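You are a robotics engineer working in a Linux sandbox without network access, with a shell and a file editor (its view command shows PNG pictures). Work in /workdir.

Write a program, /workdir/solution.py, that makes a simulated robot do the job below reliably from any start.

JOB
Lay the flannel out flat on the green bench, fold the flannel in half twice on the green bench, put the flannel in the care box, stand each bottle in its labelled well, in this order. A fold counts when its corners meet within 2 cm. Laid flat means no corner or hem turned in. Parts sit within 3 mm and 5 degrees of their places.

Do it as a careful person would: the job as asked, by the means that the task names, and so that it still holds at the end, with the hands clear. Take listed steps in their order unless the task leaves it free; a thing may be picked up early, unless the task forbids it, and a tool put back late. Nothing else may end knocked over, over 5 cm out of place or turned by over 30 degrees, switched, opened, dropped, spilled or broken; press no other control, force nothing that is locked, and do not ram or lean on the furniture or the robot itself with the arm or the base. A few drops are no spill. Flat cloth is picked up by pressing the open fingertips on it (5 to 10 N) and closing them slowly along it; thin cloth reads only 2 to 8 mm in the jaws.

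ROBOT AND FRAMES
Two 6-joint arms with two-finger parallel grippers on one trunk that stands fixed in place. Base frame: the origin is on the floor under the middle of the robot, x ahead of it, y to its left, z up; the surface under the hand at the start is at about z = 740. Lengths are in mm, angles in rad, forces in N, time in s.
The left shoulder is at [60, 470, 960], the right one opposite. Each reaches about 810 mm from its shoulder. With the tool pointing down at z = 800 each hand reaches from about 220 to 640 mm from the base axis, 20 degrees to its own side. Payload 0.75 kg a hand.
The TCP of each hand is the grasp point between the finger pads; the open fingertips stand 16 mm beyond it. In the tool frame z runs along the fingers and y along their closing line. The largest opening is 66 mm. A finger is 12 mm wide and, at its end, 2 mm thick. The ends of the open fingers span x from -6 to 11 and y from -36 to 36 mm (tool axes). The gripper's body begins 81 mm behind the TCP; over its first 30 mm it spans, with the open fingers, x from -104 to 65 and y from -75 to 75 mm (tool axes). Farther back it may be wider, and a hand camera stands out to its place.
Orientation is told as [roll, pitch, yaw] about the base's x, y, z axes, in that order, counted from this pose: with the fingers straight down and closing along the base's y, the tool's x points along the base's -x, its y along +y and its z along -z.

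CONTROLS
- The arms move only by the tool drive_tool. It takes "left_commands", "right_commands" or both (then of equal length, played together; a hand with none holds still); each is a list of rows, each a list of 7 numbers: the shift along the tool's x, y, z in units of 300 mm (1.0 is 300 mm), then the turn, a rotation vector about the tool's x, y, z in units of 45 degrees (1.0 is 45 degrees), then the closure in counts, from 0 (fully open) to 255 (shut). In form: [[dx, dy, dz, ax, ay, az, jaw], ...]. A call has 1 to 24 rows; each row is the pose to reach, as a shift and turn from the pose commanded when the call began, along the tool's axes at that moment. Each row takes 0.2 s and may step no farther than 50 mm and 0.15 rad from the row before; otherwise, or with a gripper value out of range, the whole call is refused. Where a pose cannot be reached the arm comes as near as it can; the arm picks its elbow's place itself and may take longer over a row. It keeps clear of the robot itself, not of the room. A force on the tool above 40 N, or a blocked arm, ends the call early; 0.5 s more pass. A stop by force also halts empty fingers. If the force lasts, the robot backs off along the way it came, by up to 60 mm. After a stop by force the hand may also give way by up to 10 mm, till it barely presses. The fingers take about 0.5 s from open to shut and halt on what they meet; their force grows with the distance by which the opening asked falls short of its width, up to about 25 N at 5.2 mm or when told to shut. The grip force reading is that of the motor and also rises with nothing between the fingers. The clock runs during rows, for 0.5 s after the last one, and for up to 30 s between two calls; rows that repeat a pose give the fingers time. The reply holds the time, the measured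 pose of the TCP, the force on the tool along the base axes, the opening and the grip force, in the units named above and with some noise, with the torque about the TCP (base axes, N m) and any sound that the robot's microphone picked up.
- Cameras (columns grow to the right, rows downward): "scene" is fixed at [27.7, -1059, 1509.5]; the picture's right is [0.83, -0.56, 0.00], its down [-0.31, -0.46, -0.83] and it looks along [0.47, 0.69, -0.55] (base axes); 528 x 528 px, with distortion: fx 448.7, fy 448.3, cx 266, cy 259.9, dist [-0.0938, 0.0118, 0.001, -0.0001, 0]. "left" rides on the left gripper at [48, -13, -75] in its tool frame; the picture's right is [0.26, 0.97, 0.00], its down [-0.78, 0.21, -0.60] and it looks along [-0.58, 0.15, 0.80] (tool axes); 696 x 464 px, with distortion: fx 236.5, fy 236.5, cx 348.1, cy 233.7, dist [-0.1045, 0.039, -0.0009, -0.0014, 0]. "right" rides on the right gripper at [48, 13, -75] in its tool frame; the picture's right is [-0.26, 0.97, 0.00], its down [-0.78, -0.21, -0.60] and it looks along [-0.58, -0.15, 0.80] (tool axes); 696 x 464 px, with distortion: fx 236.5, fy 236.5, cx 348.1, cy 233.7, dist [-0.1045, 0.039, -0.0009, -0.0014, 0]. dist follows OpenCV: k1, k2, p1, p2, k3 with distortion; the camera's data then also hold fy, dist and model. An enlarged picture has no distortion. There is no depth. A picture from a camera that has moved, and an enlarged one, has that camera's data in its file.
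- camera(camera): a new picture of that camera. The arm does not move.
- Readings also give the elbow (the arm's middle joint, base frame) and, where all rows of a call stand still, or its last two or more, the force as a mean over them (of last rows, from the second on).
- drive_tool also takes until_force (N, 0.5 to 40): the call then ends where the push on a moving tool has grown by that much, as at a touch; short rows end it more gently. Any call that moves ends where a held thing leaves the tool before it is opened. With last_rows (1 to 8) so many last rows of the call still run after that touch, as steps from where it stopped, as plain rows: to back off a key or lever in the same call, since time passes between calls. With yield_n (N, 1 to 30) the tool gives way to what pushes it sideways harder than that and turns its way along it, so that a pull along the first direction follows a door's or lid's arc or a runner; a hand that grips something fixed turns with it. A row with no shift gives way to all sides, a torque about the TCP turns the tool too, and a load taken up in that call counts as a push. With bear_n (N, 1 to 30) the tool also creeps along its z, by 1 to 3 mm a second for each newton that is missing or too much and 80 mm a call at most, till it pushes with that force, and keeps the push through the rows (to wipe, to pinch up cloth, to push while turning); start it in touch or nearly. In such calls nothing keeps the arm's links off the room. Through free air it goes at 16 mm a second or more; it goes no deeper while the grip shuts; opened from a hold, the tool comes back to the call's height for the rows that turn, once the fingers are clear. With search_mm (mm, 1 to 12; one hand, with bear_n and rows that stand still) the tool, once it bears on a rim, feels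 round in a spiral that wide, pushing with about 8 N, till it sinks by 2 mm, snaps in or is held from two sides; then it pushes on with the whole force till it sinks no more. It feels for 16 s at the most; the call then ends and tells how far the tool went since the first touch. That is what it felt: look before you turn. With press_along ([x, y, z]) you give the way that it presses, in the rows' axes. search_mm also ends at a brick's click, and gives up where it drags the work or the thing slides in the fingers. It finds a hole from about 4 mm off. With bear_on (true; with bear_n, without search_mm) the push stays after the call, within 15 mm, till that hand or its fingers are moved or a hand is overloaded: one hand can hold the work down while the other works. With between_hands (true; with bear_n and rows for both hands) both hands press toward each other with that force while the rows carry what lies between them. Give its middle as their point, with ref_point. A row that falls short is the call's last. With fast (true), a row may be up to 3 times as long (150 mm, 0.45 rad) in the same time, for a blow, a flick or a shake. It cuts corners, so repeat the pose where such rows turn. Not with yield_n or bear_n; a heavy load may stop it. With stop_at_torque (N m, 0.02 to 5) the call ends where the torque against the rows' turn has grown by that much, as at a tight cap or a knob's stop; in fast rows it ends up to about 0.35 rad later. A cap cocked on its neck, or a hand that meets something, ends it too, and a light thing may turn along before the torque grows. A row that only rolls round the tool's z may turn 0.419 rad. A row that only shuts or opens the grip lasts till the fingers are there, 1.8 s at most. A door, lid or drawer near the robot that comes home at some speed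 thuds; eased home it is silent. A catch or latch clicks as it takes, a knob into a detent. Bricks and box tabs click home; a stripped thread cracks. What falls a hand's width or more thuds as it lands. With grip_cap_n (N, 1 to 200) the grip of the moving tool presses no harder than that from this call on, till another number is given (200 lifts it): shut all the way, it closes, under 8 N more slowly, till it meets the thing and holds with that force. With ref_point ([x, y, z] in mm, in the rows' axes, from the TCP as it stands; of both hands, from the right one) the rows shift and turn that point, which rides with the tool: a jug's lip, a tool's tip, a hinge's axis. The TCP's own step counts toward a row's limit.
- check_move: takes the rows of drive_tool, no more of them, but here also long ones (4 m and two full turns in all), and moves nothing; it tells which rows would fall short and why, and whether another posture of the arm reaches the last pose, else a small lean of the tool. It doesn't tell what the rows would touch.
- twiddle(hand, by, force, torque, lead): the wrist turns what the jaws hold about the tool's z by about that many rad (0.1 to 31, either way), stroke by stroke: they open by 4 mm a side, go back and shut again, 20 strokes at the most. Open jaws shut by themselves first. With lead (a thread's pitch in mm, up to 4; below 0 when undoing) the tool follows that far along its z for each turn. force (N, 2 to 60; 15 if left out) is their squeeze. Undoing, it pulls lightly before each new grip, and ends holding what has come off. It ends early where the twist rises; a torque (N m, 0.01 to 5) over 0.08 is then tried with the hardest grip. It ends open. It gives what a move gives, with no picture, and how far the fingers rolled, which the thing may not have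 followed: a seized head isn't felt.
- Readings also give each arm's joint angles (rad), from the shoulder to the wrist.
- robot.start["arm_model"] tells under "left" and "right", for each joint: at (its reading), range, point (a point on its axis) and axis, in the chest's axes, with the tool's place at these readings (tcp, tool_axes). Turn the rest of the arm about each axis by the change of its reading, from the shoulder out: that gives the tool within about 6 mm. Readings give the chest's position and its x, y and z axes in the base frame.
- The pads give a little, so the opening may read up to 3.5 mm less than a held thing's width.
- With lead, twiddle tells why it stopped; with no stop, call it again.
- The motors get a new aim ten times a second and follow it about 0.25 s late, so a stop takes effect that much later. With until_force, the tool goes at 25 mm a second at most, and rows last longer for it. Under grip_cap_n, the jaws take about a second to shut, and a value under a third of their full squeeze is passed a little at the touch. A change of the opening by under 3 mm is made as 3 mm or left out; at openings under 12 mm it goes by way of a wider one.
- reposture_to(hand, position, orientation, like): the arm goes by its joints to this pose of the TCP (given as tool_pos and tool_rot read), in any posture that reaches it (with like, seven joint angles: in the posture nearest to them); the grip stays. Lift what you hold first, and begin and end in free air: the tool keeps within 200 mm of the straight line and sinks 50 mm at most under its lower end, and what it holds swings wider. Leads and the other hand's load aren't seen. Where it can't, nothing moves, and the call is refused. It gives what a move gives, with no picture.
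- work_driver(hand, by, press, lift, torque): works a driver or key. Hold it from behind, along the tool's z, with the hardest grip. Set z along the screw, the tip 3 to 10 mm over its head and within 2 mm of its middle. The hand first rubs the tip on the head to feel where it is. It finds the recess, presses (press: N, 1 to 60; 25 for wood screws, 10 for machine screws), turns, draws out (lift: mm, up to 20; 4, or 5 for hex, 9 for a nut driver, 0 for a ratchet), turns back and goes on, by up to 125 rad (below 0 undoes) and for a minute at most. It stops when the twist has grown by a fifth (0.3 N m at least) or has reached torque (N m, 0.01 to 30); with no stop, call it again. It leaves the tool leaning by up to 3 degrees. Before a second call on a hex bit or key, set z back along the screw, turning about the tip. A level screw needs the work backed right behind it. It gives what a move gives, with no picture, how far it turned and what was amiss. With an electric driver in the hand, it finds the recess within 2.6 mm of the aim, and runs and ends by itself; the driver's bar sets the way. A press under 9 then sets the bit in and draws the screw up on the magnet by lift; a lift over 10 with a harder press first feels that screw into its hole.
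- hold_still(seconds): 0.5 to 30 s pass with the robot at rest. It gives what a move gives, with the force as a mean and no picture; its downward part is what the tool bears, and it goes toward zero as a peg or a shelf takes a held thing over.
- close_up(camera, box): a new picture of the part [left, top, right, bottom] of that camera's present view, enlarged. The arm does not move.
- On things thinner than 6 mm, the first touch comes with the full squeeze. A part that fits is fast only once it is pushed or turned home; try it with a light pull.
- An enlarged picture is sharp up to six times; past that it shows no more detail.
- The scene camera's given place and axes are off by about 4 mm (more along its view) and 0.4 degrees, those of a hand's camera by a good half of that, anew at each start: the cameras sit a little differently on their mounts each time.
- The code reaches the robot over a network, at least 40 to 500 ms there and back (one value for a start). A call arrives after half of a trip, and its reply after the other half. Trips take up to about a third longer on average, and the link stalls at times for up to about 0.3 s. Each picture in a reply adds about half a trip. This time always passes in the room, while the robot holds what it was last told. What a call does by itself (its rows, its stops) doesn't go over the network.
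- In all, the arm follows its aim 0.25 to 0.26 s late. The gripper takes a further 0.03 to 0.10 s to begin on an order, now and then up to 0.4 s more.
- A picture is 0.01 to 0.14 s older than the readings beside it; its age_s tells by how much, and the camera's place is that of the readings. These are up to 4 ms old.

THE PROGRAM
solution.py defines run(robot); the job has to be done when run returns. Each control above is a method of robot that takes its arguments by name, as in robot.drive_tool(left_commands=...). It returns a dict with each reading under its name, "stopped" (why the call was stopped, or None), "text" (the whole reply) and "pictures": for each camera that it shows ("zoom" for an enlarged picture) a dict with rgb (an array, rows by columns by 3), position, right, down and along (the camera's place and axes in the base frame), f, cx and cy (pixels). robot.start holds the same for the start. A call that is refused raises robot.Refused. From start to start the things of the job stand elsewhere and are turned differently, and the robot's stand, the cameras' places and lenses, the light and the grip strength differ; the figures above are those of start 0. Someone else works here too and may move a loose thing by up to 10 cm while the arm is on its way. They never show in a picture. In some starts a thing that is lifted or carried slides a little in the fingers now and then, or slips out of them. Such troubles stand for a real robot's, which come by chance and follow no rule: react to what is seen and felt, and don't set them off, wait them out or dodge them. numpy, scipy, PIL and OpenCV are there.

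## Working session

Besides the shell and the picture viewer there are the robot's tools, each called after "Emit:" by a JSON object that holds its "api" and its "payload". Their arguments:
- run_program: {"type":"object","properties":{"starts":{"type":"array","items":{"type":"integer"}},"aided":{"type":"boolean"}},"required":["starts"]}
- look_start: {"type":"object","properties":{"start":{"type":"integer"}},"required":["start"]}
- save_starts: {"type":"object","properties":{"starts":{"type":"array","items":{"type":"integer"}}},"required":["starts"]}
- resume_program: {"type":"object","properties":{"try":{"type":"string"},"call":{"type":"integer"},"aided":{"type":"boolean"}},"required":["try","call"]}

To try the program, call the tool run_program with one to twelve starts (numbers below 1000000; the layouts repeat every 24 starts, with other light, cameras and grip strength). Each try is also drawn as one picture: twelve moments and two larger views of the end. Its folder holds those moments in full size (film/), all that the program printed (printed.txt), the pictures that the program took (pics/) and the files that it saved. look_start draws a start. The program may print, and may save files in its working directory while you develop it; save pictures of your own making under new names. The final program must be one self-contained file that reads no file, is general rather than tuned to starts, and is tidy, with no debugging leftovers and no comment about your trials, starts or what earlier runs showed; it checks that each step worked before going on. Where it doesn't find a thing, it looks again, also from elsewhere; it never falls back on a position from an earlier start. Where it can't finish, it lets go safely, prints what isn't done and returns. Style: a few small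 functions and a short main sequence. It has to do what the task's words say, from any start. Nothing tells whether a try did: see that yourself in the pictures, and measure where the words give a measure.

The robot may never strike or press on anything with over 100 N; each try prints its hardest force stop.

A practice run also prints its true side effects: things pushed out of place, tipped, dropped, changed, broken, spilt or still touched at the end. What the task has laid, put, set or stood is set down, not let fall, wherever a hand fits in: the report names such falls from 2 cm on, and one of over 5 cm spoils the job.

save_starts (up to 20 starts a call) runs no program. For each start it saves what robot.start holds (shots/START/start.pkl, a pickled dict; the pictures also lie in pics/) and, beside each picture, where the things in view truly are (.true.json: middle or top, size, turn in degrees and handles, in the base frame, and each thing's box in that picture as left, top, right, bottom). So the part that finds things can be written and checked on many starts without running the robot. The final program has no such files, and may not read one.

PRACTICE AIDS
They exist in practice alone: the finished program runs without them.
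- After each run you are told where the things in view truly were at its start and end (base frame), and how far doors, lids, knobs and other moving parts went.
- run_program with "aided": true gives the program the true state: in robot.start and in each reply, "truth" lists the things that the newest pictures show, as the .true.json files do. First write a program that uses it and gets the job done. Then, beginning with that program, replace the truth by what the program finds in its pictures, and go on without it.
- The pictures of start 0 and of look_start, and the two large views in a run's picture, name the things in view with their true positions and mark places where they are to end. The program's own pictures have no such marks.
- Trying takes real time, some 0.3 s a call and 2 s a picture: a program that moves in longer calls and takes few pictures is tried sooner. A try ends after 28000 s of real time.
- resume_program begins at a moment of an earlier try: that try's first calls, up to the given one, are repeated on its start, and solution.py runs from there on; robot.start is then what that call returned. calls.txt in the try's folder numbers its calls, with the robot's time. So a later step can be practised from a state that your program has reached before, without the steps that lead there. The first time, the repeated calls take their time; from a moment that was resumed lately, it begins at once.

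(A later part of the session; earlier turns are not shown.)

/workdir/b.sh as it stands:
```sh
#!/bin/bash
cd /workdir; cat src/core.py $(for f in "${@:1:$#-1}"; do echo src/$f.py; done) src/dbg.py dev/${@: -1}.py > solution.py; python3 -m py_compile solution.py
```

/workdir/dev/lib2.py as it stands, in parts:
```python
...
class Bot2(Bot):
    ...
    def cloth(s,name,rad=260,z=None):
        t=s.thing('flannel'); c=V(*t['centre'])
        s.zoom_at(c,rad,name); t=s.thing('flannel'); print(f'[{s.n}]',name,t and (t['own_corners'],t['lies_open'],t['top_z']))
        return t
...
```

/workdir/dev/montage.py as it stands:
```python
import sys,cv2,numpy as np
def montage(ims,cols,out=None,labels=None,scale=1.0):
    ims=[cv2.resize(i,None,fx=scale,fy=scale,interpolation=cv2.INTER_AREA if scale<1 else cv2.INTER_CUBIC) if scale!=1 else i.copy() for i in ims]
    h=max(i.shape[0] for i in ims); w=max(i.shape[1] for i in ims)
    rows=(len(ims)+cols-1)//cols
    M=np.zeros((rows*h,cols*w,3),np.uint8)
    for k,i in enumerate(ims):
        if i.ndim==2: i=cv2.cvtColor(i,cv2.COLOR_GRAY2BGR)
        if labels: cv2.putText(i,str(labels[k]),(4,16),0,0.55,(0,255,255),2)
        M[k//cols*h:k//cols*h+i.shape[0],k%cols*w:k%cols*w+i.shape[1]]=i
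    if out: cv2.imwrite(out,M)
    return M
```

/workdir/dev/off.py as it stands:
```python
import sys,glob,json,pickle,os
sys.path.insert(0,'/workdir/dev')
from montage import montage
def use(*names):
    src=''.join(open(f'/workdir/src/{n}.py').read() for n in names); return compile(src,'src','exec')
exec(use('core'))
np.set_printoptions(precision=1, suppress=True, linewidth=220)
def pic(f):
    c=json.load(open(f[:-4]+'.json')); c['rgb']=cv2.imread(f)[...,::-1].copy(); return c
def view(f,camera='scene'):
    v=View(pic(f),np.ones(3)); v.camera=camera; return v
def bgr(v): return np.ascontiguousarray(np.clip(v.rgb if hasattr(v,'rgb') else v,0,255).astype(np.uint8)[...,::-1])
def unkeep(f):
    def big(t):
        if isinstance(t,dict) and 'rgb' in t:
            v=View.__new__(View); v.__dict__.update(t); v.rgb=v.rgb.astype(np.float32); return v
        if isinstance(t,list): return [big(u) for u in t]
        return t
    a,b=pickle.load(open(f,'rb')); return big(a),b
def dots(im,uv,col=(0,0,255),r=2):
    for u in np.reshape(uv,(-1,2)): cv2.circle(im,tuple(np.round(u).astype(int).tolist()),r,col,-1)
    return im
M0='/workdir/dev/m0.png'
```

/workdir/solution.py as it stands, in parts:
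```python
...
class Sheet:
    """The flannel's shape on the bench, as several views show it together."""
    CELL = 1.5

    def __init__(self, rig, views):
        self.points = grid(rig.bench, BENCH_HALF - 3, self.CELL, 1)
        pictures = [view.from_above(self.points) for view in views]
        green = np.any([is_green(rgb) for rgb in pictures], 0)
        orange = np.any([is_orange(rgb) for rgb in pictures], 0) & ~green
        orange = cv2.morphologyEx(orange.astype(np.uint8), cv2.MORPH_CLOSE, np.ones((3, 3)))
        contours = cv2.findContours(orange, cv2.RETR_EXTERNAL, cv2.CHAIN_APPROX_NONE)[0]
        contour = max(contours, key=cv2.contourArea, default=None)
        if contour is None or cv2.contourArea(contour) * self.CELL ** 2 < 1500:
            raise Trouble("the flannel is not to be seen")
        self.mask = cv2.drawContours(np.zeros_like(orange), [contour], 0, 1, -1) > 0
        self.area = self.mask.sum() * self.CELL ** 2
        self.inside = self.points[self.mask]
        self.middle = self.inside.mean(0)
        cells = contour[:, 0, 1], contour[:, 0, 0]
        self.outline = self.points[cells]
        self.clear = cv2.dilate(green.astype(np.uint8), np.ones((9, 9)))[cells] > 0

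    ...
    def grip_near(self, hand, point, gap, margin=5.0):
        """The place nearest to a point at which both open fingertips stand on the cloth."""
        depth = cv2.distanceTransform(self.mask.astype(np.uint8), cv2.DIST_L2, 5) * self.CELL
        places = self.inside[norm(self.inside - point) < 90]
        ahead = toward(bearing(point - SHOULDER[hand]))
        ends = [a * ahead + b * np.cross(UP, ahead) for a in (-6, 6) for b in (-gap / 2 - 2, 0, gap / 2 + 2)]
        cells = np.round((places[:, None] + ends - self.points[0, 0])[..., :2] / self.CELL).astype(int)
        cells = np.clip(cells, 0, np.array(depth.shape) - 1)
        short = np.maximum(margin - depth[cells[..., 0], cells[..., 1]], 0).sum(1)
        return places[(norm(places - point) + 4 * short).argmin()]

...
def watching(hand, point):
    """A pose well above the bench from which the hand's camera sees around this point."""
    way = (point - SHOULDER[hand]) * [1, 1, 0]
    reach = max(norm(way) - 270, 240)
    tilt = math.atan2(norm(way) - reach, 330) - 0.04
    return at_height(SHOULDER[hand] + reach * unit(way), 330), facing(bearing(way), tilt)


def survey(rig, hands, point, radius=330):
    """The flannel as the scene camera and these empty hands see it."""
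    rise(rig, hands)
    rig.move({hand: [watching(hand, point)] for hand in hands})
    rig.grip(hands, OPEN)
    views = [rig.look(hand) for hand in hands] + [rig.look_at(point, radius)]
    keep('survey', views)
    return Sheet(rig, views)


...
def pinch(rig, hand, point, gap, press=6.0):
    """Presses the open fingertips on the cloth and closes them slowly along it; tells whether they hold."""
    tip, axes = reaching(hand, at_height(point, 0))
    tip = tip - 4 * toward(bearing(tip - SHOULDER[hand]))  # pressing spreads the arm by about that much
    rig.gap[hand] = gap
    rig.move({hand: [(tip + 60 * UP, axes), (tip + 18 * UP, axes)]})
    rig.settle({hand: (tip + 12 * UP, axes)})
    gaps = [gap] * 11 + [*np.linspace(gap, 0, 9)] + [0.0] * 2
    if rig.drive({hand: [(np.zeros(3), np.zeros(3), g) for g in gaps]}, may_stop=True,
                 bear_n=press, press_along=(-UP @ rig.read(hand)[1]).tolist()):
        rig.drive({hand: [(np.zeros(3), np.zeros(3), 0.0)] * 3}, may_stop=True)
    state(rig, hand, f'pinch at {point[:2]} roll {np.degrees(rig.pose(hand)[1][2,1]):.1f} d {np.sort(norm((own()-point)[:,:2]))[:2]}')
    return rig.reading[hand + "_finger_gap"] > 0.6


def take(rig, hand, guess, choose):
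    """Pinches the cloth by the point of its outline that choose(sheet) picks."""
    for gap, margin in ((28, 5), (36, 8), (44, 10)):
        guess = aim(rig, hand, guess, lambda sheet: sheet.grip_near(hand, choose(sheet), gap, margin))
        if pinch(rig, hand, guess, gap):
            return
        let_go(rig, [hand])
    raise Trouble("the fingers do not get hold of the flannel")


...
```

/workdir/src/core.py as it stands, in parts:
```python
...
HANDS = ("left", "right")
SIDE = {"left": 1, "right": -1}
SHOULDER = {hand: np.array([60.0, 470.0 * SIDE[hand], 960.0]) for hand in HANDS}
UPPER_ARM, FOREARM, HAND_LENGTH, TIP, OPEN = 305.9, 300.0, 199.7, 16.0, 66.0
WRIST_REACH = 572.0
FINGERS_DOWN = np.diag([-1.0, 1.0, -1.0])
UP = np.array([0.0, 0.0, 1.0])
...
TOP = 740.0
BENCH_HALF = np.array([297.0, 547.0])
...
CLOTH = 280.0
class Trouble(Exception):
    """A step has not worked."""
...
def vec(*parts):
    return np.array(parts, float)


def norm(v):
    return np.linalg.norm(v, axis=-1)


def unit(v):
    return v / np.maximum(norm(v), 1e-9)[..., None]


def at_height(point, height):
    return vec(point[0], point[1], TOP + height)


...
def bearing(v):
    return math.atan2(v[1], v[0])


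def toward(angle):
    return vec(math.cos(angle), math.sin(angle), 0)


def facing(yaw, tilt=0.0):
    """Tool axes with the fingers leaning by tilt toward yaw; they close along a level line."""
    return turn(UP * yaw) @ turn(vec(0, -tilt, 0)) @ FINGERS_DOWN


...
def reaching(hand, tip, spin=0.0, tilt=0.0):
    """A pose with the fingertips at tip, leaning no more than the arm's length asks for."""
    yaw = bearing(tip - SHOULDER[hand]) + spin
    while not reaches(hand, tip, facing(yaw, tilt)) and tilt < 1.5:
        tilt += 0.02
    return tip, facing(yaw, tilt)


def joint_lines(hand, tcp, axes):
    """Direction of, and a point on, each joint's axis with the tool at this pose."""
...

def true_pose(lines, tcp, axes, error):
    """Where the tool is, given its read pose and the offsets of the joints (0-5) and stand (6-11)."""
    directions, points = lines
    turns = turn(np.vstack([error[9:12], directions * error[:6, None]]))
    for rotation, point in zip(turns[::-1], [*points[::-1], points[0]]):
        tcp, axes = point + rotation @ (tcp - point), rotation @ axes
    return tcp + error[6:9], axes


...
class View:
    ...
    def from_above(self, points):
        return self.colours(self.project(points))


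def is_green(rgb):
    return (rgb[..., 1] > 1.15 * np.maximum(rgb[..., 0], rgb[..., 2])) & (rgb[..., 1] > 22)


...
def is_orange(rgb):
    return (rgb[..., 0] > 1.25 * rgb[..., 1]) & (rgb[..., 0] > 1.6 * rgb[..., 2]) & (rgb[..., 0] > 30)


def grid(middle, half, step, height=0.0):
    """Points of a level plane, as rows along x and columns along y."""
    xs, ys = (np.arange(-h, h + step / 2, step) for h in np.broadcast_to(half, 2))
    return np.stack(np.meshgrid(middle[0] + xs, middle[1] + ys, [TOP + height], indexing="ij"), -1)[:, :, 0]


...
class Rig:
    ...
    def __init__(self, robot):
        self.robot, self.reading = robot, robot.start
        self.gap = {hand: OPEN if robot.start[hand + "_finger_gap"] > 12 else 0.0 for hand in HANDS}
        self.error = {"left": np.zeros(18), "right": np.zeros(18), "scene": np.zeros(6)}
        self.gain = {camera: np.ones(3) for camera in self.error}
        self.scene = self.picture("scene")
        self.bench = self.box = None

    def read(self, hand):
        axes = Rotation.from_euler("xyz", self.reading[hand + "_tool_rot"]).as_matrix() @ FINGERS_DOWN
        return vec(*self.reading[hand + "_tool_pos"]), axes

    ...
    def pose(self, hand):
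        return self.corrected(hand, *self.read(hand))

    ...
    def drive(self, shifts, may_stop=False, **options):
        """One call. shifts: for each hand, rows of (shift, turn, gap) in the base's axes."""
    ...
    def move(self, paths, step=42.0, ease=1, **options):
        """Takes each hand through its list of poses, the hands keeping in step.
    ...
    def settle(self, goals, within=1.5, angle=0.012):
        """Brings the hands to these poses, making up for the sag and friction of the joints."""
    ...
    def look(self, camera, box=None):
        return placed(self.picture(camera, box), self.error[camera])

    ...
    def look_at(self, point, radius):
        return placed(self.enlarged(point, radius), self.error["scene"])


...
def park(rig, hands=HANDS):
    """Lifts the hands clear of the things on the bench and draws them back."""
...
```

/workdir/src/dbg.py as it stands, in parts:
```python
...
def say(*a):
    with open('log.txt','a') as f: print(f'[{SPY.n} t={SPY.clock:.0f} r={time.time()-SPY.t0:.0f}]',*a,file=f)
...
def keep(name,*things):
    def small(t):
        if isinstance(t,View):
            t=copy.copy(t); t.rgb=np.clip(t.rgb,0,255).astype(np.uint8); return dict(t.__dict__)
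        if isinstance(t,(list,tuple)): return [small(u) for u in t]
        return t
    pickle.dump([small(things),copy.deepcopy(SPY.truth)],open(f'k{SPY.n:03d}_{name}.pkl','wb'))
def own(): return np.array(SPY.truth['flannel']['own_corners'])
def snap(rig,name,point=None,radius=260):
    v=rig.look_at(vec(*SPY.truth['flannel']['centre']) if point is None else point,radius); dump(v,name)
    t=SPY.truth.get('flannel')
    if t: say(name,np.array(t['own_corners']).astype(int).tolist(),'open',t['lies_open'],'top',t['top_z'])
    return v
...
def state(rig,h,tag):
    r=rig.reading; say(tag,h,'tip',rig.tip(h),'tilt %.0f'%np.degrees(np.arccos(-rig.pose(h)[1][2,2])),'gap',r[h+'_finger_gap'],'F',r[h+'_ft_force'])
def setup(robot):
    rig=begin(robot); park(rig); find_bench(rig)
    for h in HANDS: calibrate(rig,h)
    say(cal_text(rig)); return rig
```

View /workdir/dev/m0.png

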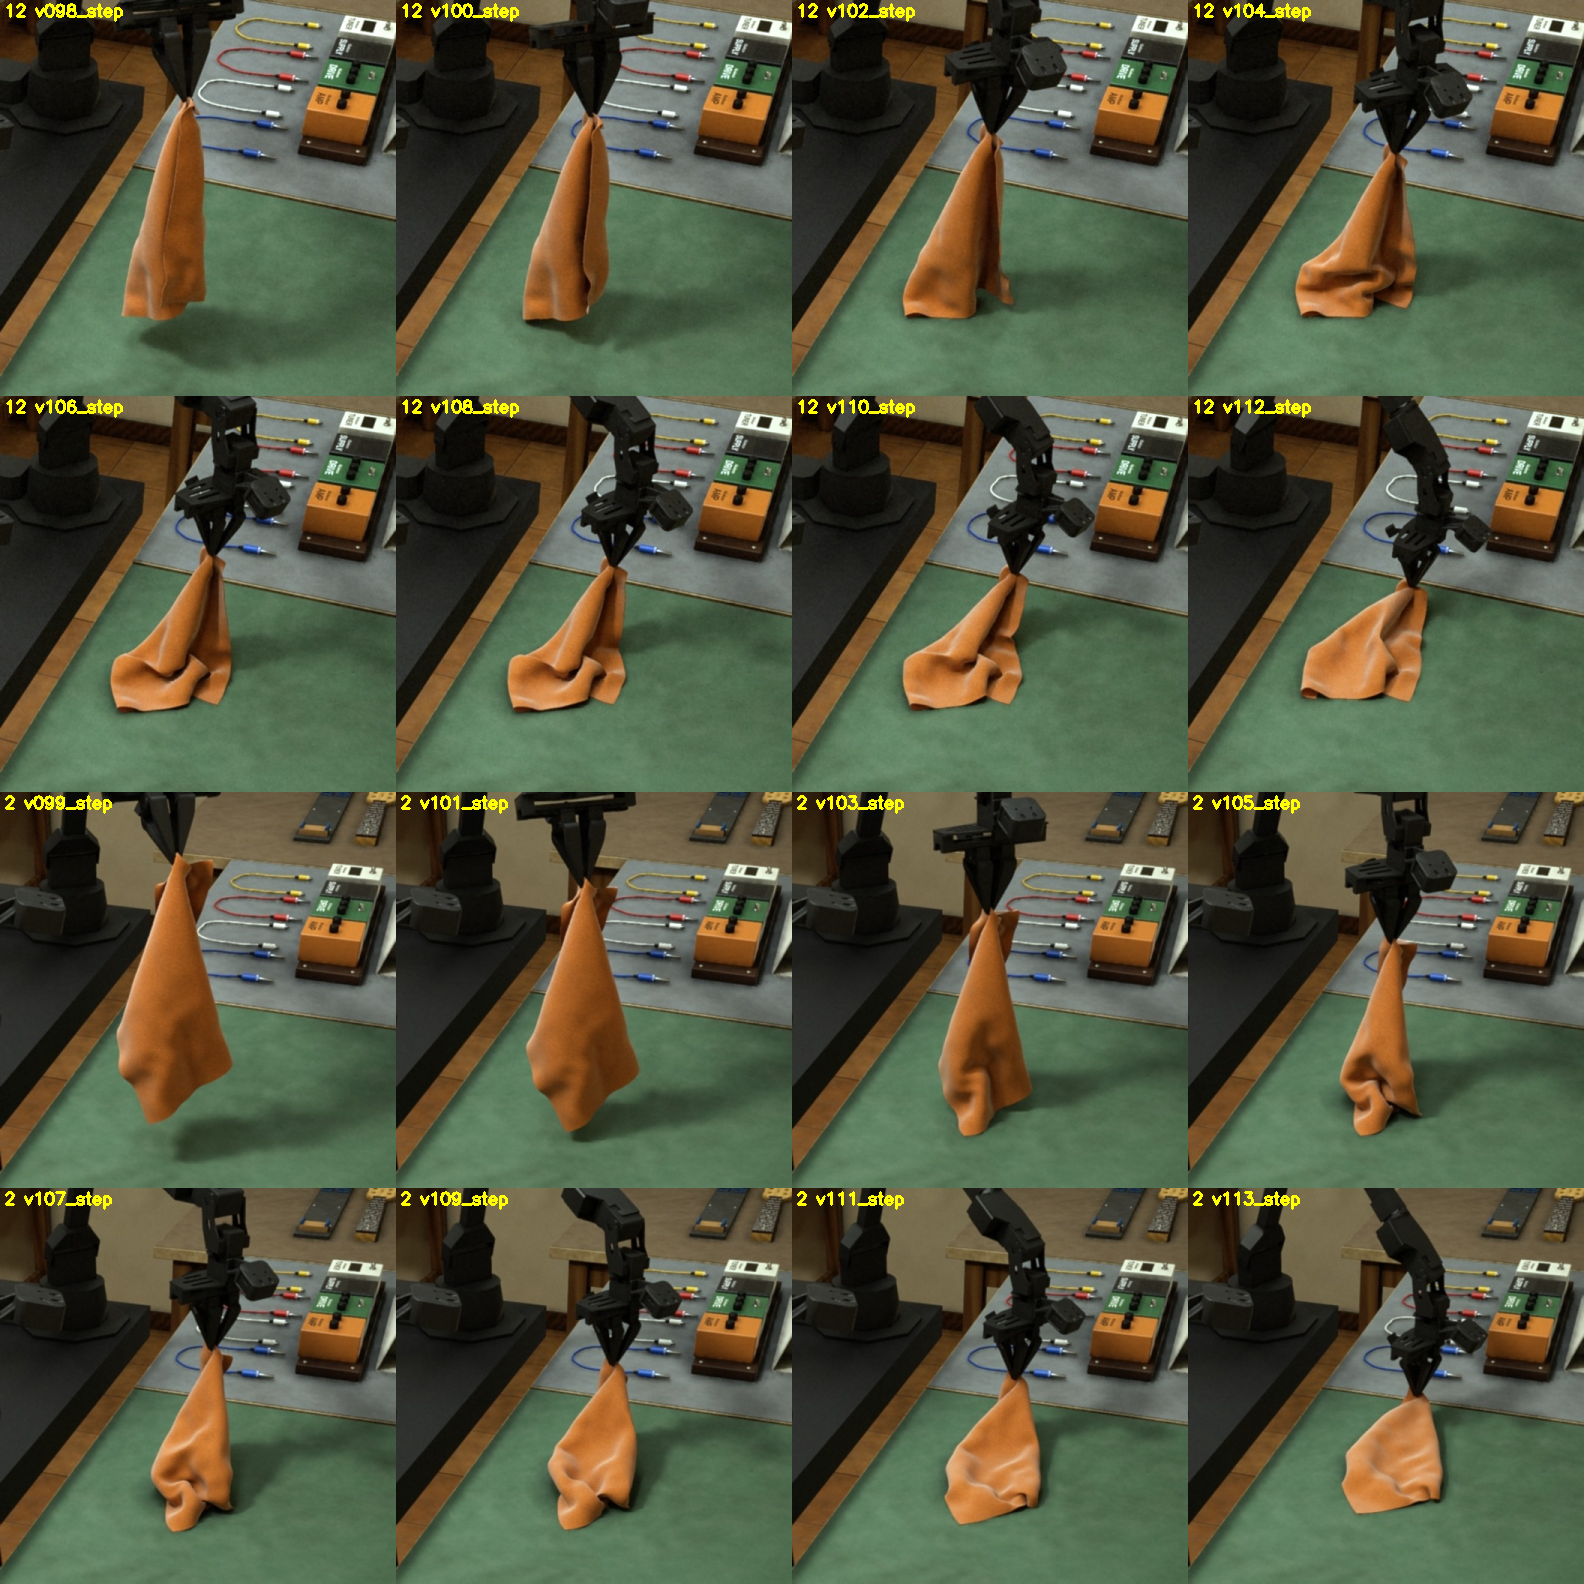

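```bash
cd /workdir; python3 - <<'E'
s=open('src/core.py').read()
s=s.replace('''def true_pose(''','''def balls(hand, tip, axes):
    """Middles and radii of balls that cover the hand and the forearm."""
    elbow, wrist = joint_lines(hand, tip - TIP * axes[:, 2], axes)[1][2:4]
    return (np.vstack([tip + HAND_BALLS[:, :3] @ axes.T, np.linspace(wrist, elbow, 5)]),
            np.r_[HAND_BALLS[:, 3], [42] * 5])


def room_between(one, other):
    return (norm(one[0][:, None] - other[0]) - one[1][:, None] - other[1]).min()


def true_pose(''')
s=s.replace('''FINGERS_DOWN =''','''HAND_BALLS = np.array([[0, 0, -22, 22], [0, 0, -65, 40], [0, 48, -120, 36], [0, -48, -120, 36], [48, 0, -100, 22],
                       [-50, 0, -135, 36], [-100, 0, -125, 38], [0, 0, -165, 42]], float)
FINGERS_DOWN =''')
open('src/core.py','w').write(s)
E
cat > src/cloth.py <<'E'


# ---------------------------------------------------------------- seeing the flannel

class Sheet:
    """The flannel's shape on the bench, as several views show it together."""
    CELL = 1.5

    def __init__(self, rig, views):
        self.points = grid(rig.bench, BENCH_HALF - 3, self.CELL, 1)
        pictures = [view.from_above(self.points) for view in views]
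        green = np.any([is_green(rgb) for rgb in pictures], 0)
        orange = np.any([is_orange(rgb) for rgb in pictures], 0) & ~green
        orange = cv2.morphologyEx(orange.astype(np.uint8), cv2.MORPH_CLOSE, np.ones((3, 3)))
        contours = cv2.findContours(orange, cv2.RETR_EXTERNAL, cv2.CHAIN_APPROX_NONE)[0]
        contour = max(contours, key=cv2.contourArea, default=None)
        if contour is None or cv2.contourArea(contour) * self.CELL ** 2 < 1500:
            raise Trouble("the flannel is not to be seen")
        self.mask = cv2.drawContours(np.zeros_like(orange), [contour], 0, 1, -1) > 0
        self.area = self.mask.sum() * self.CELL ** 2
        self.inside = self.points[self.mask]
        self.middle = self.inside.mean(0)
        cells = contour[:, 0, 1], contour[:, 0, 0]
        self.outline = self.points[cells]
        self.clear = cv2.dilate(green.astype(np.uint8), np.ones((9, 9)))[cells] > 0

    def farthest(self, origin):
        return self.outline[norm((self.outline - origin)[:, :2]).argmax()]

    def angles(self, cells):
        """The inner angle at each point of the outline, between the points so many cells to either side."""
        before, after = (np.roll(self.outline, k, 0) - self.outline for k in (cells, -cells))
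        return np.arctan2(np.cross(after, before)[:, 2], (before * after).sum(1)) % math.tau

    def tips(self):
        """Points that stand out: for each its place, the way out and how much it looks like a corner (0 to 1)."""
        angles = np.array([self.angles(cells) for cells in (10, 20, 32)])
        sharp = angles[1]
        peaks = (sharp < 2.5) & np.all([sharp <= np.roll(sharp, k) for k in range(-14, 15)], 0)
        outward = unit(2 * self.outline - np.roll(self.outline, 20, 0) - np.roll(self.outline, -20, 0))
        square = np.exp(-(((angles - 1.62) / 0.3) ** 2).mean(0))
        return [(self.outline[k], outward[k], square[k] * self.clear[k]) for k in np.flatnonzero(peaks)]

    def same_tip(self, point, outward):
        """The tip that another look showed at about this place."""
        near = self.outline[norm(self.outline - point) < 30]
        if len(near) == 0:
            raise Trouble("the flannel is no longer where it was")
        return near[(near @ outward).argmax()]

    def grip_near(self, point, yaw, gap, margin):
        """The place nearest to a point at which both open fingertips stand on the cloth."""
        depth = cv2.distanceTransform(self.mask.astype(np.uint8), cv2.DIST_L2, 5) * self.CELL
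        places = self.inside[norm(self.inside - point) < 90]
        ends = [a * toward(yaw) + b * toward(yaw + math.pi / 2) for a in (-5, 5) for b in (-gap / 2 - 1, 0, gap / 2 + 1)]
        cells = np.round((places[:, None] + ends - self.points[0, 0])[..., :2] / self.CELL).astype(int)
        cells = np.clip(cells, 0, np.array(depth.shape) - 1)
        short = np.maximum(margin - depth[cells[..., 0], cells[..., 1]], 0).sum(1)
        return places[(norm(places - point) + 4 * short).argmin()]


def watching(hand, point):
    """A pose well above the bench from which the hand's camera sees around this point."""
    way = (point - SHOULDER[hand]) * [1, 1, 0]
    reach = np.clip(norm(way) - 270, 240, 330)
    tilt = math.atan2(norm(way) - reach, 330) - 0.04
    return at_height(SHOULDER[hand] + reach * unit(way), 330), facing(bearing(way), tilt)


def survey(rig, point, hands=HANDS, radius=330):
    """The flannel as the scene camera and these empty hands see it."""
    rise(rig, hands)
    rig.gap.update({hand: OPEN for hand in hands})
    rig.move({hand: [watching(hand, point)] for hand in hands})
    views = [rig.look(hand) for hand in hands] + [rig.look_at(point, radius)]
    keep('survey', views, rig.bench)
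    return Sheet(rig, views)


# ---------------------------------------------------------------- handling the flannel

def rise(rig, hands, height=130):
    low = {hand: rig.pose(hand) for hand in hands if rig.tip(hand)[2] < TOP + height - 20}
    if low:
        rig.move({hand: [(tip + (TOP + height - tip[2]) * unit(UP - 0.5 * axes[:, 2]), axes)]
                  for hand, (tip, axes) in low.items()})


def tilt_of(axes):
    return math.acos(-axes[2, 2])


def side_by_side(points):
    """Poses with the fingertips at these points that leave room between the hands, and how poor they are."""
    options = {}
    for hand in HANDS:
        poses = [(spin, reaching(hand, points[hand], SIDE[hand] * spin, tilt))
                 for spin in (0, 0.4, 0.8, 1.2, -0.4) for tilt in (0, 0.45)]
        options[hand] = [(4 * abs(spin) + 20 * tilt_of(pose[1]) + 400 * max(tilt_of(pose[1]) - 0.75, 0)
                          * (points[hand][2] < TOP + 60), balls(hand, *pose), pose) for spin, pose in poses]
    cost, left, right = min(((a[0] + b[0] + 2 * max(45 - room_between(a[1], b[1]), 0), a[2], b[2])
                             for a in options["left"] for b in options["right"]), key=lambda option: option[0])
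    return {"left": left, "right": right}, cost


def pinch(rig, hand, point, axes, gap, press=6.0):
    """Presses the open fingertips on the cloth and closes them slowly along it; tells whether they hold."""
    tip = at_height(point, 0) - 3 * toward(bearing(point - SHOULDER[hand]))  # pressing spreads the arm a little
    rig.gap[hand] = gap
    rig.move({hand: [(tip + 60 * UP, axes), (tip + 20 * UP, axes)]})
    rig.settle({hand: (tip + 15 * UP, axes)})
    gaps = [gap] * 11 + [*np.linspace(gap, 0, 11)] + [0.0] * 2
    if rig.drive({hand: [(np.zeros(3), np.zeros(3), g) for g in gaps]}, may_stop=True,
                 bear_n=press, press_along=(-UP @ rig.read(hand)[1]).tolist()):
        rig.drive({hand: [(np.zeros(3), np.zeros(3), 0.0)] * 3}, may_stop=True)
    state(rig, hand, f'pinch {gap} at {point[:2]} roll {np.degrees(rig.pose(hand)[1][2,1]):.1f} d {np.sort(norm((own()-point)[:,:2]))[:2]}')
    return 0.6 < rig.reading[hand + "_finger_gap"] < 15


def take(rig, hand, point, outward, axes):
    """Pinches the cloth by one of its tips, after a close look."""
    for gap, margin in ((40, 4), (50, 6), (62, 8)):
        rig.gap[hand] = OPEN
        rig.move({hand: [(at_height(point - 25 * outward, 0) + 120 * unit(UP - axes[:, 2]), axes)]})
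        view = rig.look(hand)
        keep('aim', [view], rig.bench)
        sheet = Sheet(rig, [view])
        point = sheet.same_tip(point, outward)
        if pinch(rig, hand, sheet.grip_near(point, bearing(-axes[:, 0]), gap, margin), axes, gap):
            return
        let_go(rig, [hand])
    raise Trouble("the fingers do not get hold of the flannel")


def let_go(rig, hands, gap=30.0):
    rig.drive({hand: [(np.zeros(3), np.zeros(3), g) for g in np.linspace(4, gap, 5)] for hand in hands})
    rise(rig, hands)


def fetch(rig, sheet, end):
    """Lifts the flannel by one tip with the left hand and trails it toward the right arm."""
    point, outward, _ = max(sheet.tips(), key=lambda tip: tip[2] + norm(tip[0] - sheet.middle) / 100)
    take(rig, "left", point, outward, reaching("left", point)[1])
    track = [at_height(sheet.middle, 200), at_height(end + vec(0, 430, 0), 430)]
    rig.move({"left": [reaching("left", point) for point in track]}, 30, ease=5)
    track = [at_height(end + vec(0, along, 0), height) for along, height in ((370, 360), (190, 180), (0, 12))]
    rig.move({"left": [reaching("left", point) for point in track]}, 32, ease=5)
    let_go(rig, ["left"])


def holding(middle, half):
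    return side_by_side({hand: middle + SIDE[hand] * half for hand in HANDS})[0]


def carry(rig, stations, step=30.0):
    rig.move({hand: [poses[hand] for poses in stations] for hand in HANDS}, step, ease=5)


def span(rig):
    return norm(rig.tip("left") - rig.tip("right"))


def lay(rig, end):
    """Lifts the flannel between the hands, pulls it taut and draws it out on the bench till they are at end."""
    ahead, across = vec(1, 0, 0), vec(0, 1, 0)
    middle, half = (rig.tip("left") + rig.tip("right")) / 2, (rig.tip("left") - rig.tip("right")) * [0.5, 0.5, 0]
    start, width = at_height(end - (CLOTH + 40) * ahead, CLOTH + 25), norm(half)
    carry(rig, [holding(at_height(middle, 60), half),
                holding(at_height((middle + start) / 2, 250), width * unit(half + width * across)),
                holding(start, width * across)])
    poses = holding(start, width * across)
    rig.settle(poses, 4, 0.1)
    out = []
    for _ in range(14):
        before = span(rig)
        rig.move({hand: [(start + SIDE[hand] * (before / 2 + 8) * across, poses[hand][1])] for hand in HANDS})
        out.append((int(span(rig)), round(span(rig) - before), round(rig.reading['left_ft_force'][1]), round(rig.reading['right_ft_force'][1])))
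        if span(rig) - before < 7 and len(out) > 1:
            break
    say('stretch', int(2*width), out, 'gaps', rig.reading['left_finger_gap'], rig.reading['right_finger_gap'])
    width = span(rig) / 2 - 3
    rig.settle(holding(start, width * across), 3, 0.1)
    snap(rig, 'hang2', at_height(start, 160), 280)
    carry(rig, [holding(at_height(end - back * ahead, height), width * across)
                for back, height in ((CLOTH - 30, CLOTH - 50), (130, 110), (0, 12))], 26)
    let_go(rig, HANDS)


def choose_pair(sheet):
    """Two tips, most likely neighbouring corners, and the poses in which the hands take them."""
    tips = sheet.tips()
    nearest = min(tip[0][0] for tip in tips)
    options = []
    for left in tips:
        for right in tips:
            apart = norm(left[0] - right[0])
            if apart > 170 and left[0][1] > right[0][1] - 60:
                poses, cost = side_by_side({"left": left[0] - 25 * left[1], "right": right[0] - 25 * right[1]})
                trailing = min(left[0][0], right[0][0]) < nearest + 25
                score = left[2] + right[2] + trailing - abs(apart - CLOTH) / 60 - cost / 60
                options.append((score, cost, {"left": left, "right": right}, poses))
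    return max((option for option in options if option[1] < 70), key=lambda option: option[0], default=None)
E
cat > dev/e9.py <<'E'
def run(robot):
    rig=setup(robot); X=vec(1,0,0)
    end=vec(max(rig.bench[0]+5,575),max(rig.bench[1]+45,10),TOP)
    for k in range(5):
      try:
        sheet=survey(rig,end+vec(-130,200*(k==0),0)); snap(rig,'seen'); say('area %.2f'%(sheet.area/CLOTH**2))
        pair=choose_pair(sheet) if k else None
        if pair is None: park(rig,['right']); fetch(rig,sheet,end+vec(-170,-130,0)); continue
        say('pair %.1f %.0f'%pair[:2],[(t[0][:2].astype(int).tolist(),round(t[2],2)) for t in pair[2].values()])
        for h in HANDS: take(rig,h,*pair[2][h][:2],pair[3][h][1])
        lay(rig,end)
      except Trouble as t:
        say('TROUBLE',t); let_go(rig,HANDS)
    sheet=survey(rig,end-130*X); park(rig); snap(rig,'seen'); say('area %.2f'%(sheet.area/CLOTH**2))
E
./b.sh cloth e9; python3 - <<'E'
exec(open('/workdir/dev/off.py').read()); exec(use('cloth'))
import time,types
(vs,),tr=unkeep(sorted(glob.glob('runs/010_start4/k*survey.pkl'))[-1])
rig=types.SimpleNamespace(bench=vec(495.5,-73.8)); t=time.time(); s=Sheet(rig,vs); print(time.time()-t,[(t[0][:2],t[1][:2],round(t[2],2)) for t in s.tips()]); t=time.time(); p=choose_pair(s); print(time.time()-t,p[:3])
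E
```

```text
0.06995034217834473 [(array([ 338. , -113.8]), array([-0.7, -0.7]), np.float64(0.53)), (array([ 594.5, -115.3]), array([ 0.9, -0.4]), np.float64(0.48)), (array([591.5, 142.7]), array([0., 1.]), np.float64(0.01)), (array([411.5, 117.2]), array([-0.5,  0.9]), np.float64(0.81))]Traceback (most recent call last):
  File "<stdin>", line 4, in <module>
  File "src", line 198, in choose_pair
  File "src", line 99, in side_by_side
  File "src", line 90, in tilt_of
ValueError: math domain error
```

```bash
cd /workdir; ls; ls runs | tail -20; wc -l src/*.py dev/*.py; cat b.sh
```

```text
__pycache__
b.sh
dev
pics
runs
shots
solution.py
src
start0
007_start4
007_start8
007_start9
008_start0
008_start14
008_start19
008_start2
008_start4
008_start9
009_start2
010_start0
010_start12
010_start14
010_start19
010_start2
010_start4
010_start5
010_start9
011_start12
011_start2
  202 src/cloth.py
  455 src/core.py
   58 src/dbg.py
   15 dev/a1.py
   12 dev/a10.py
   17 dev/a11.py
   15 dev/a2.py
   94 dev/a3.py
   80 dev/a4.py
   23 dev/a5.py
   20 dev/a6.py
   16 dev/a7.py
   83 dev/a8.py
   24 dev/a9.py
    2 dev/cal.py
   21 dev/e1.py
   16 dev/e2.py
   27 dev/e3.py
   17 dev/e4.py
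   16 dev/e5.py
   18 dev/e6.py
   24 dev/e7.py
   21 dev/e8.py
   14 dev/e9.py
   17 dev/kin.py
   92 dev/lib.py
   38 dev/lib2.py
   12 dev/montage.py
    9 dev/mv.py
   23 dev/off.py
   12 dev/tab.py
 1493 total
#!/bin/bash
cd /workdir; cat src/core.py $(for f in "${@:1:$#-1}"; do echo src/$f.py; done) src/dbg.py dev/${@: -1}.py > solution.py; python3 -m py_compile solution.py
```

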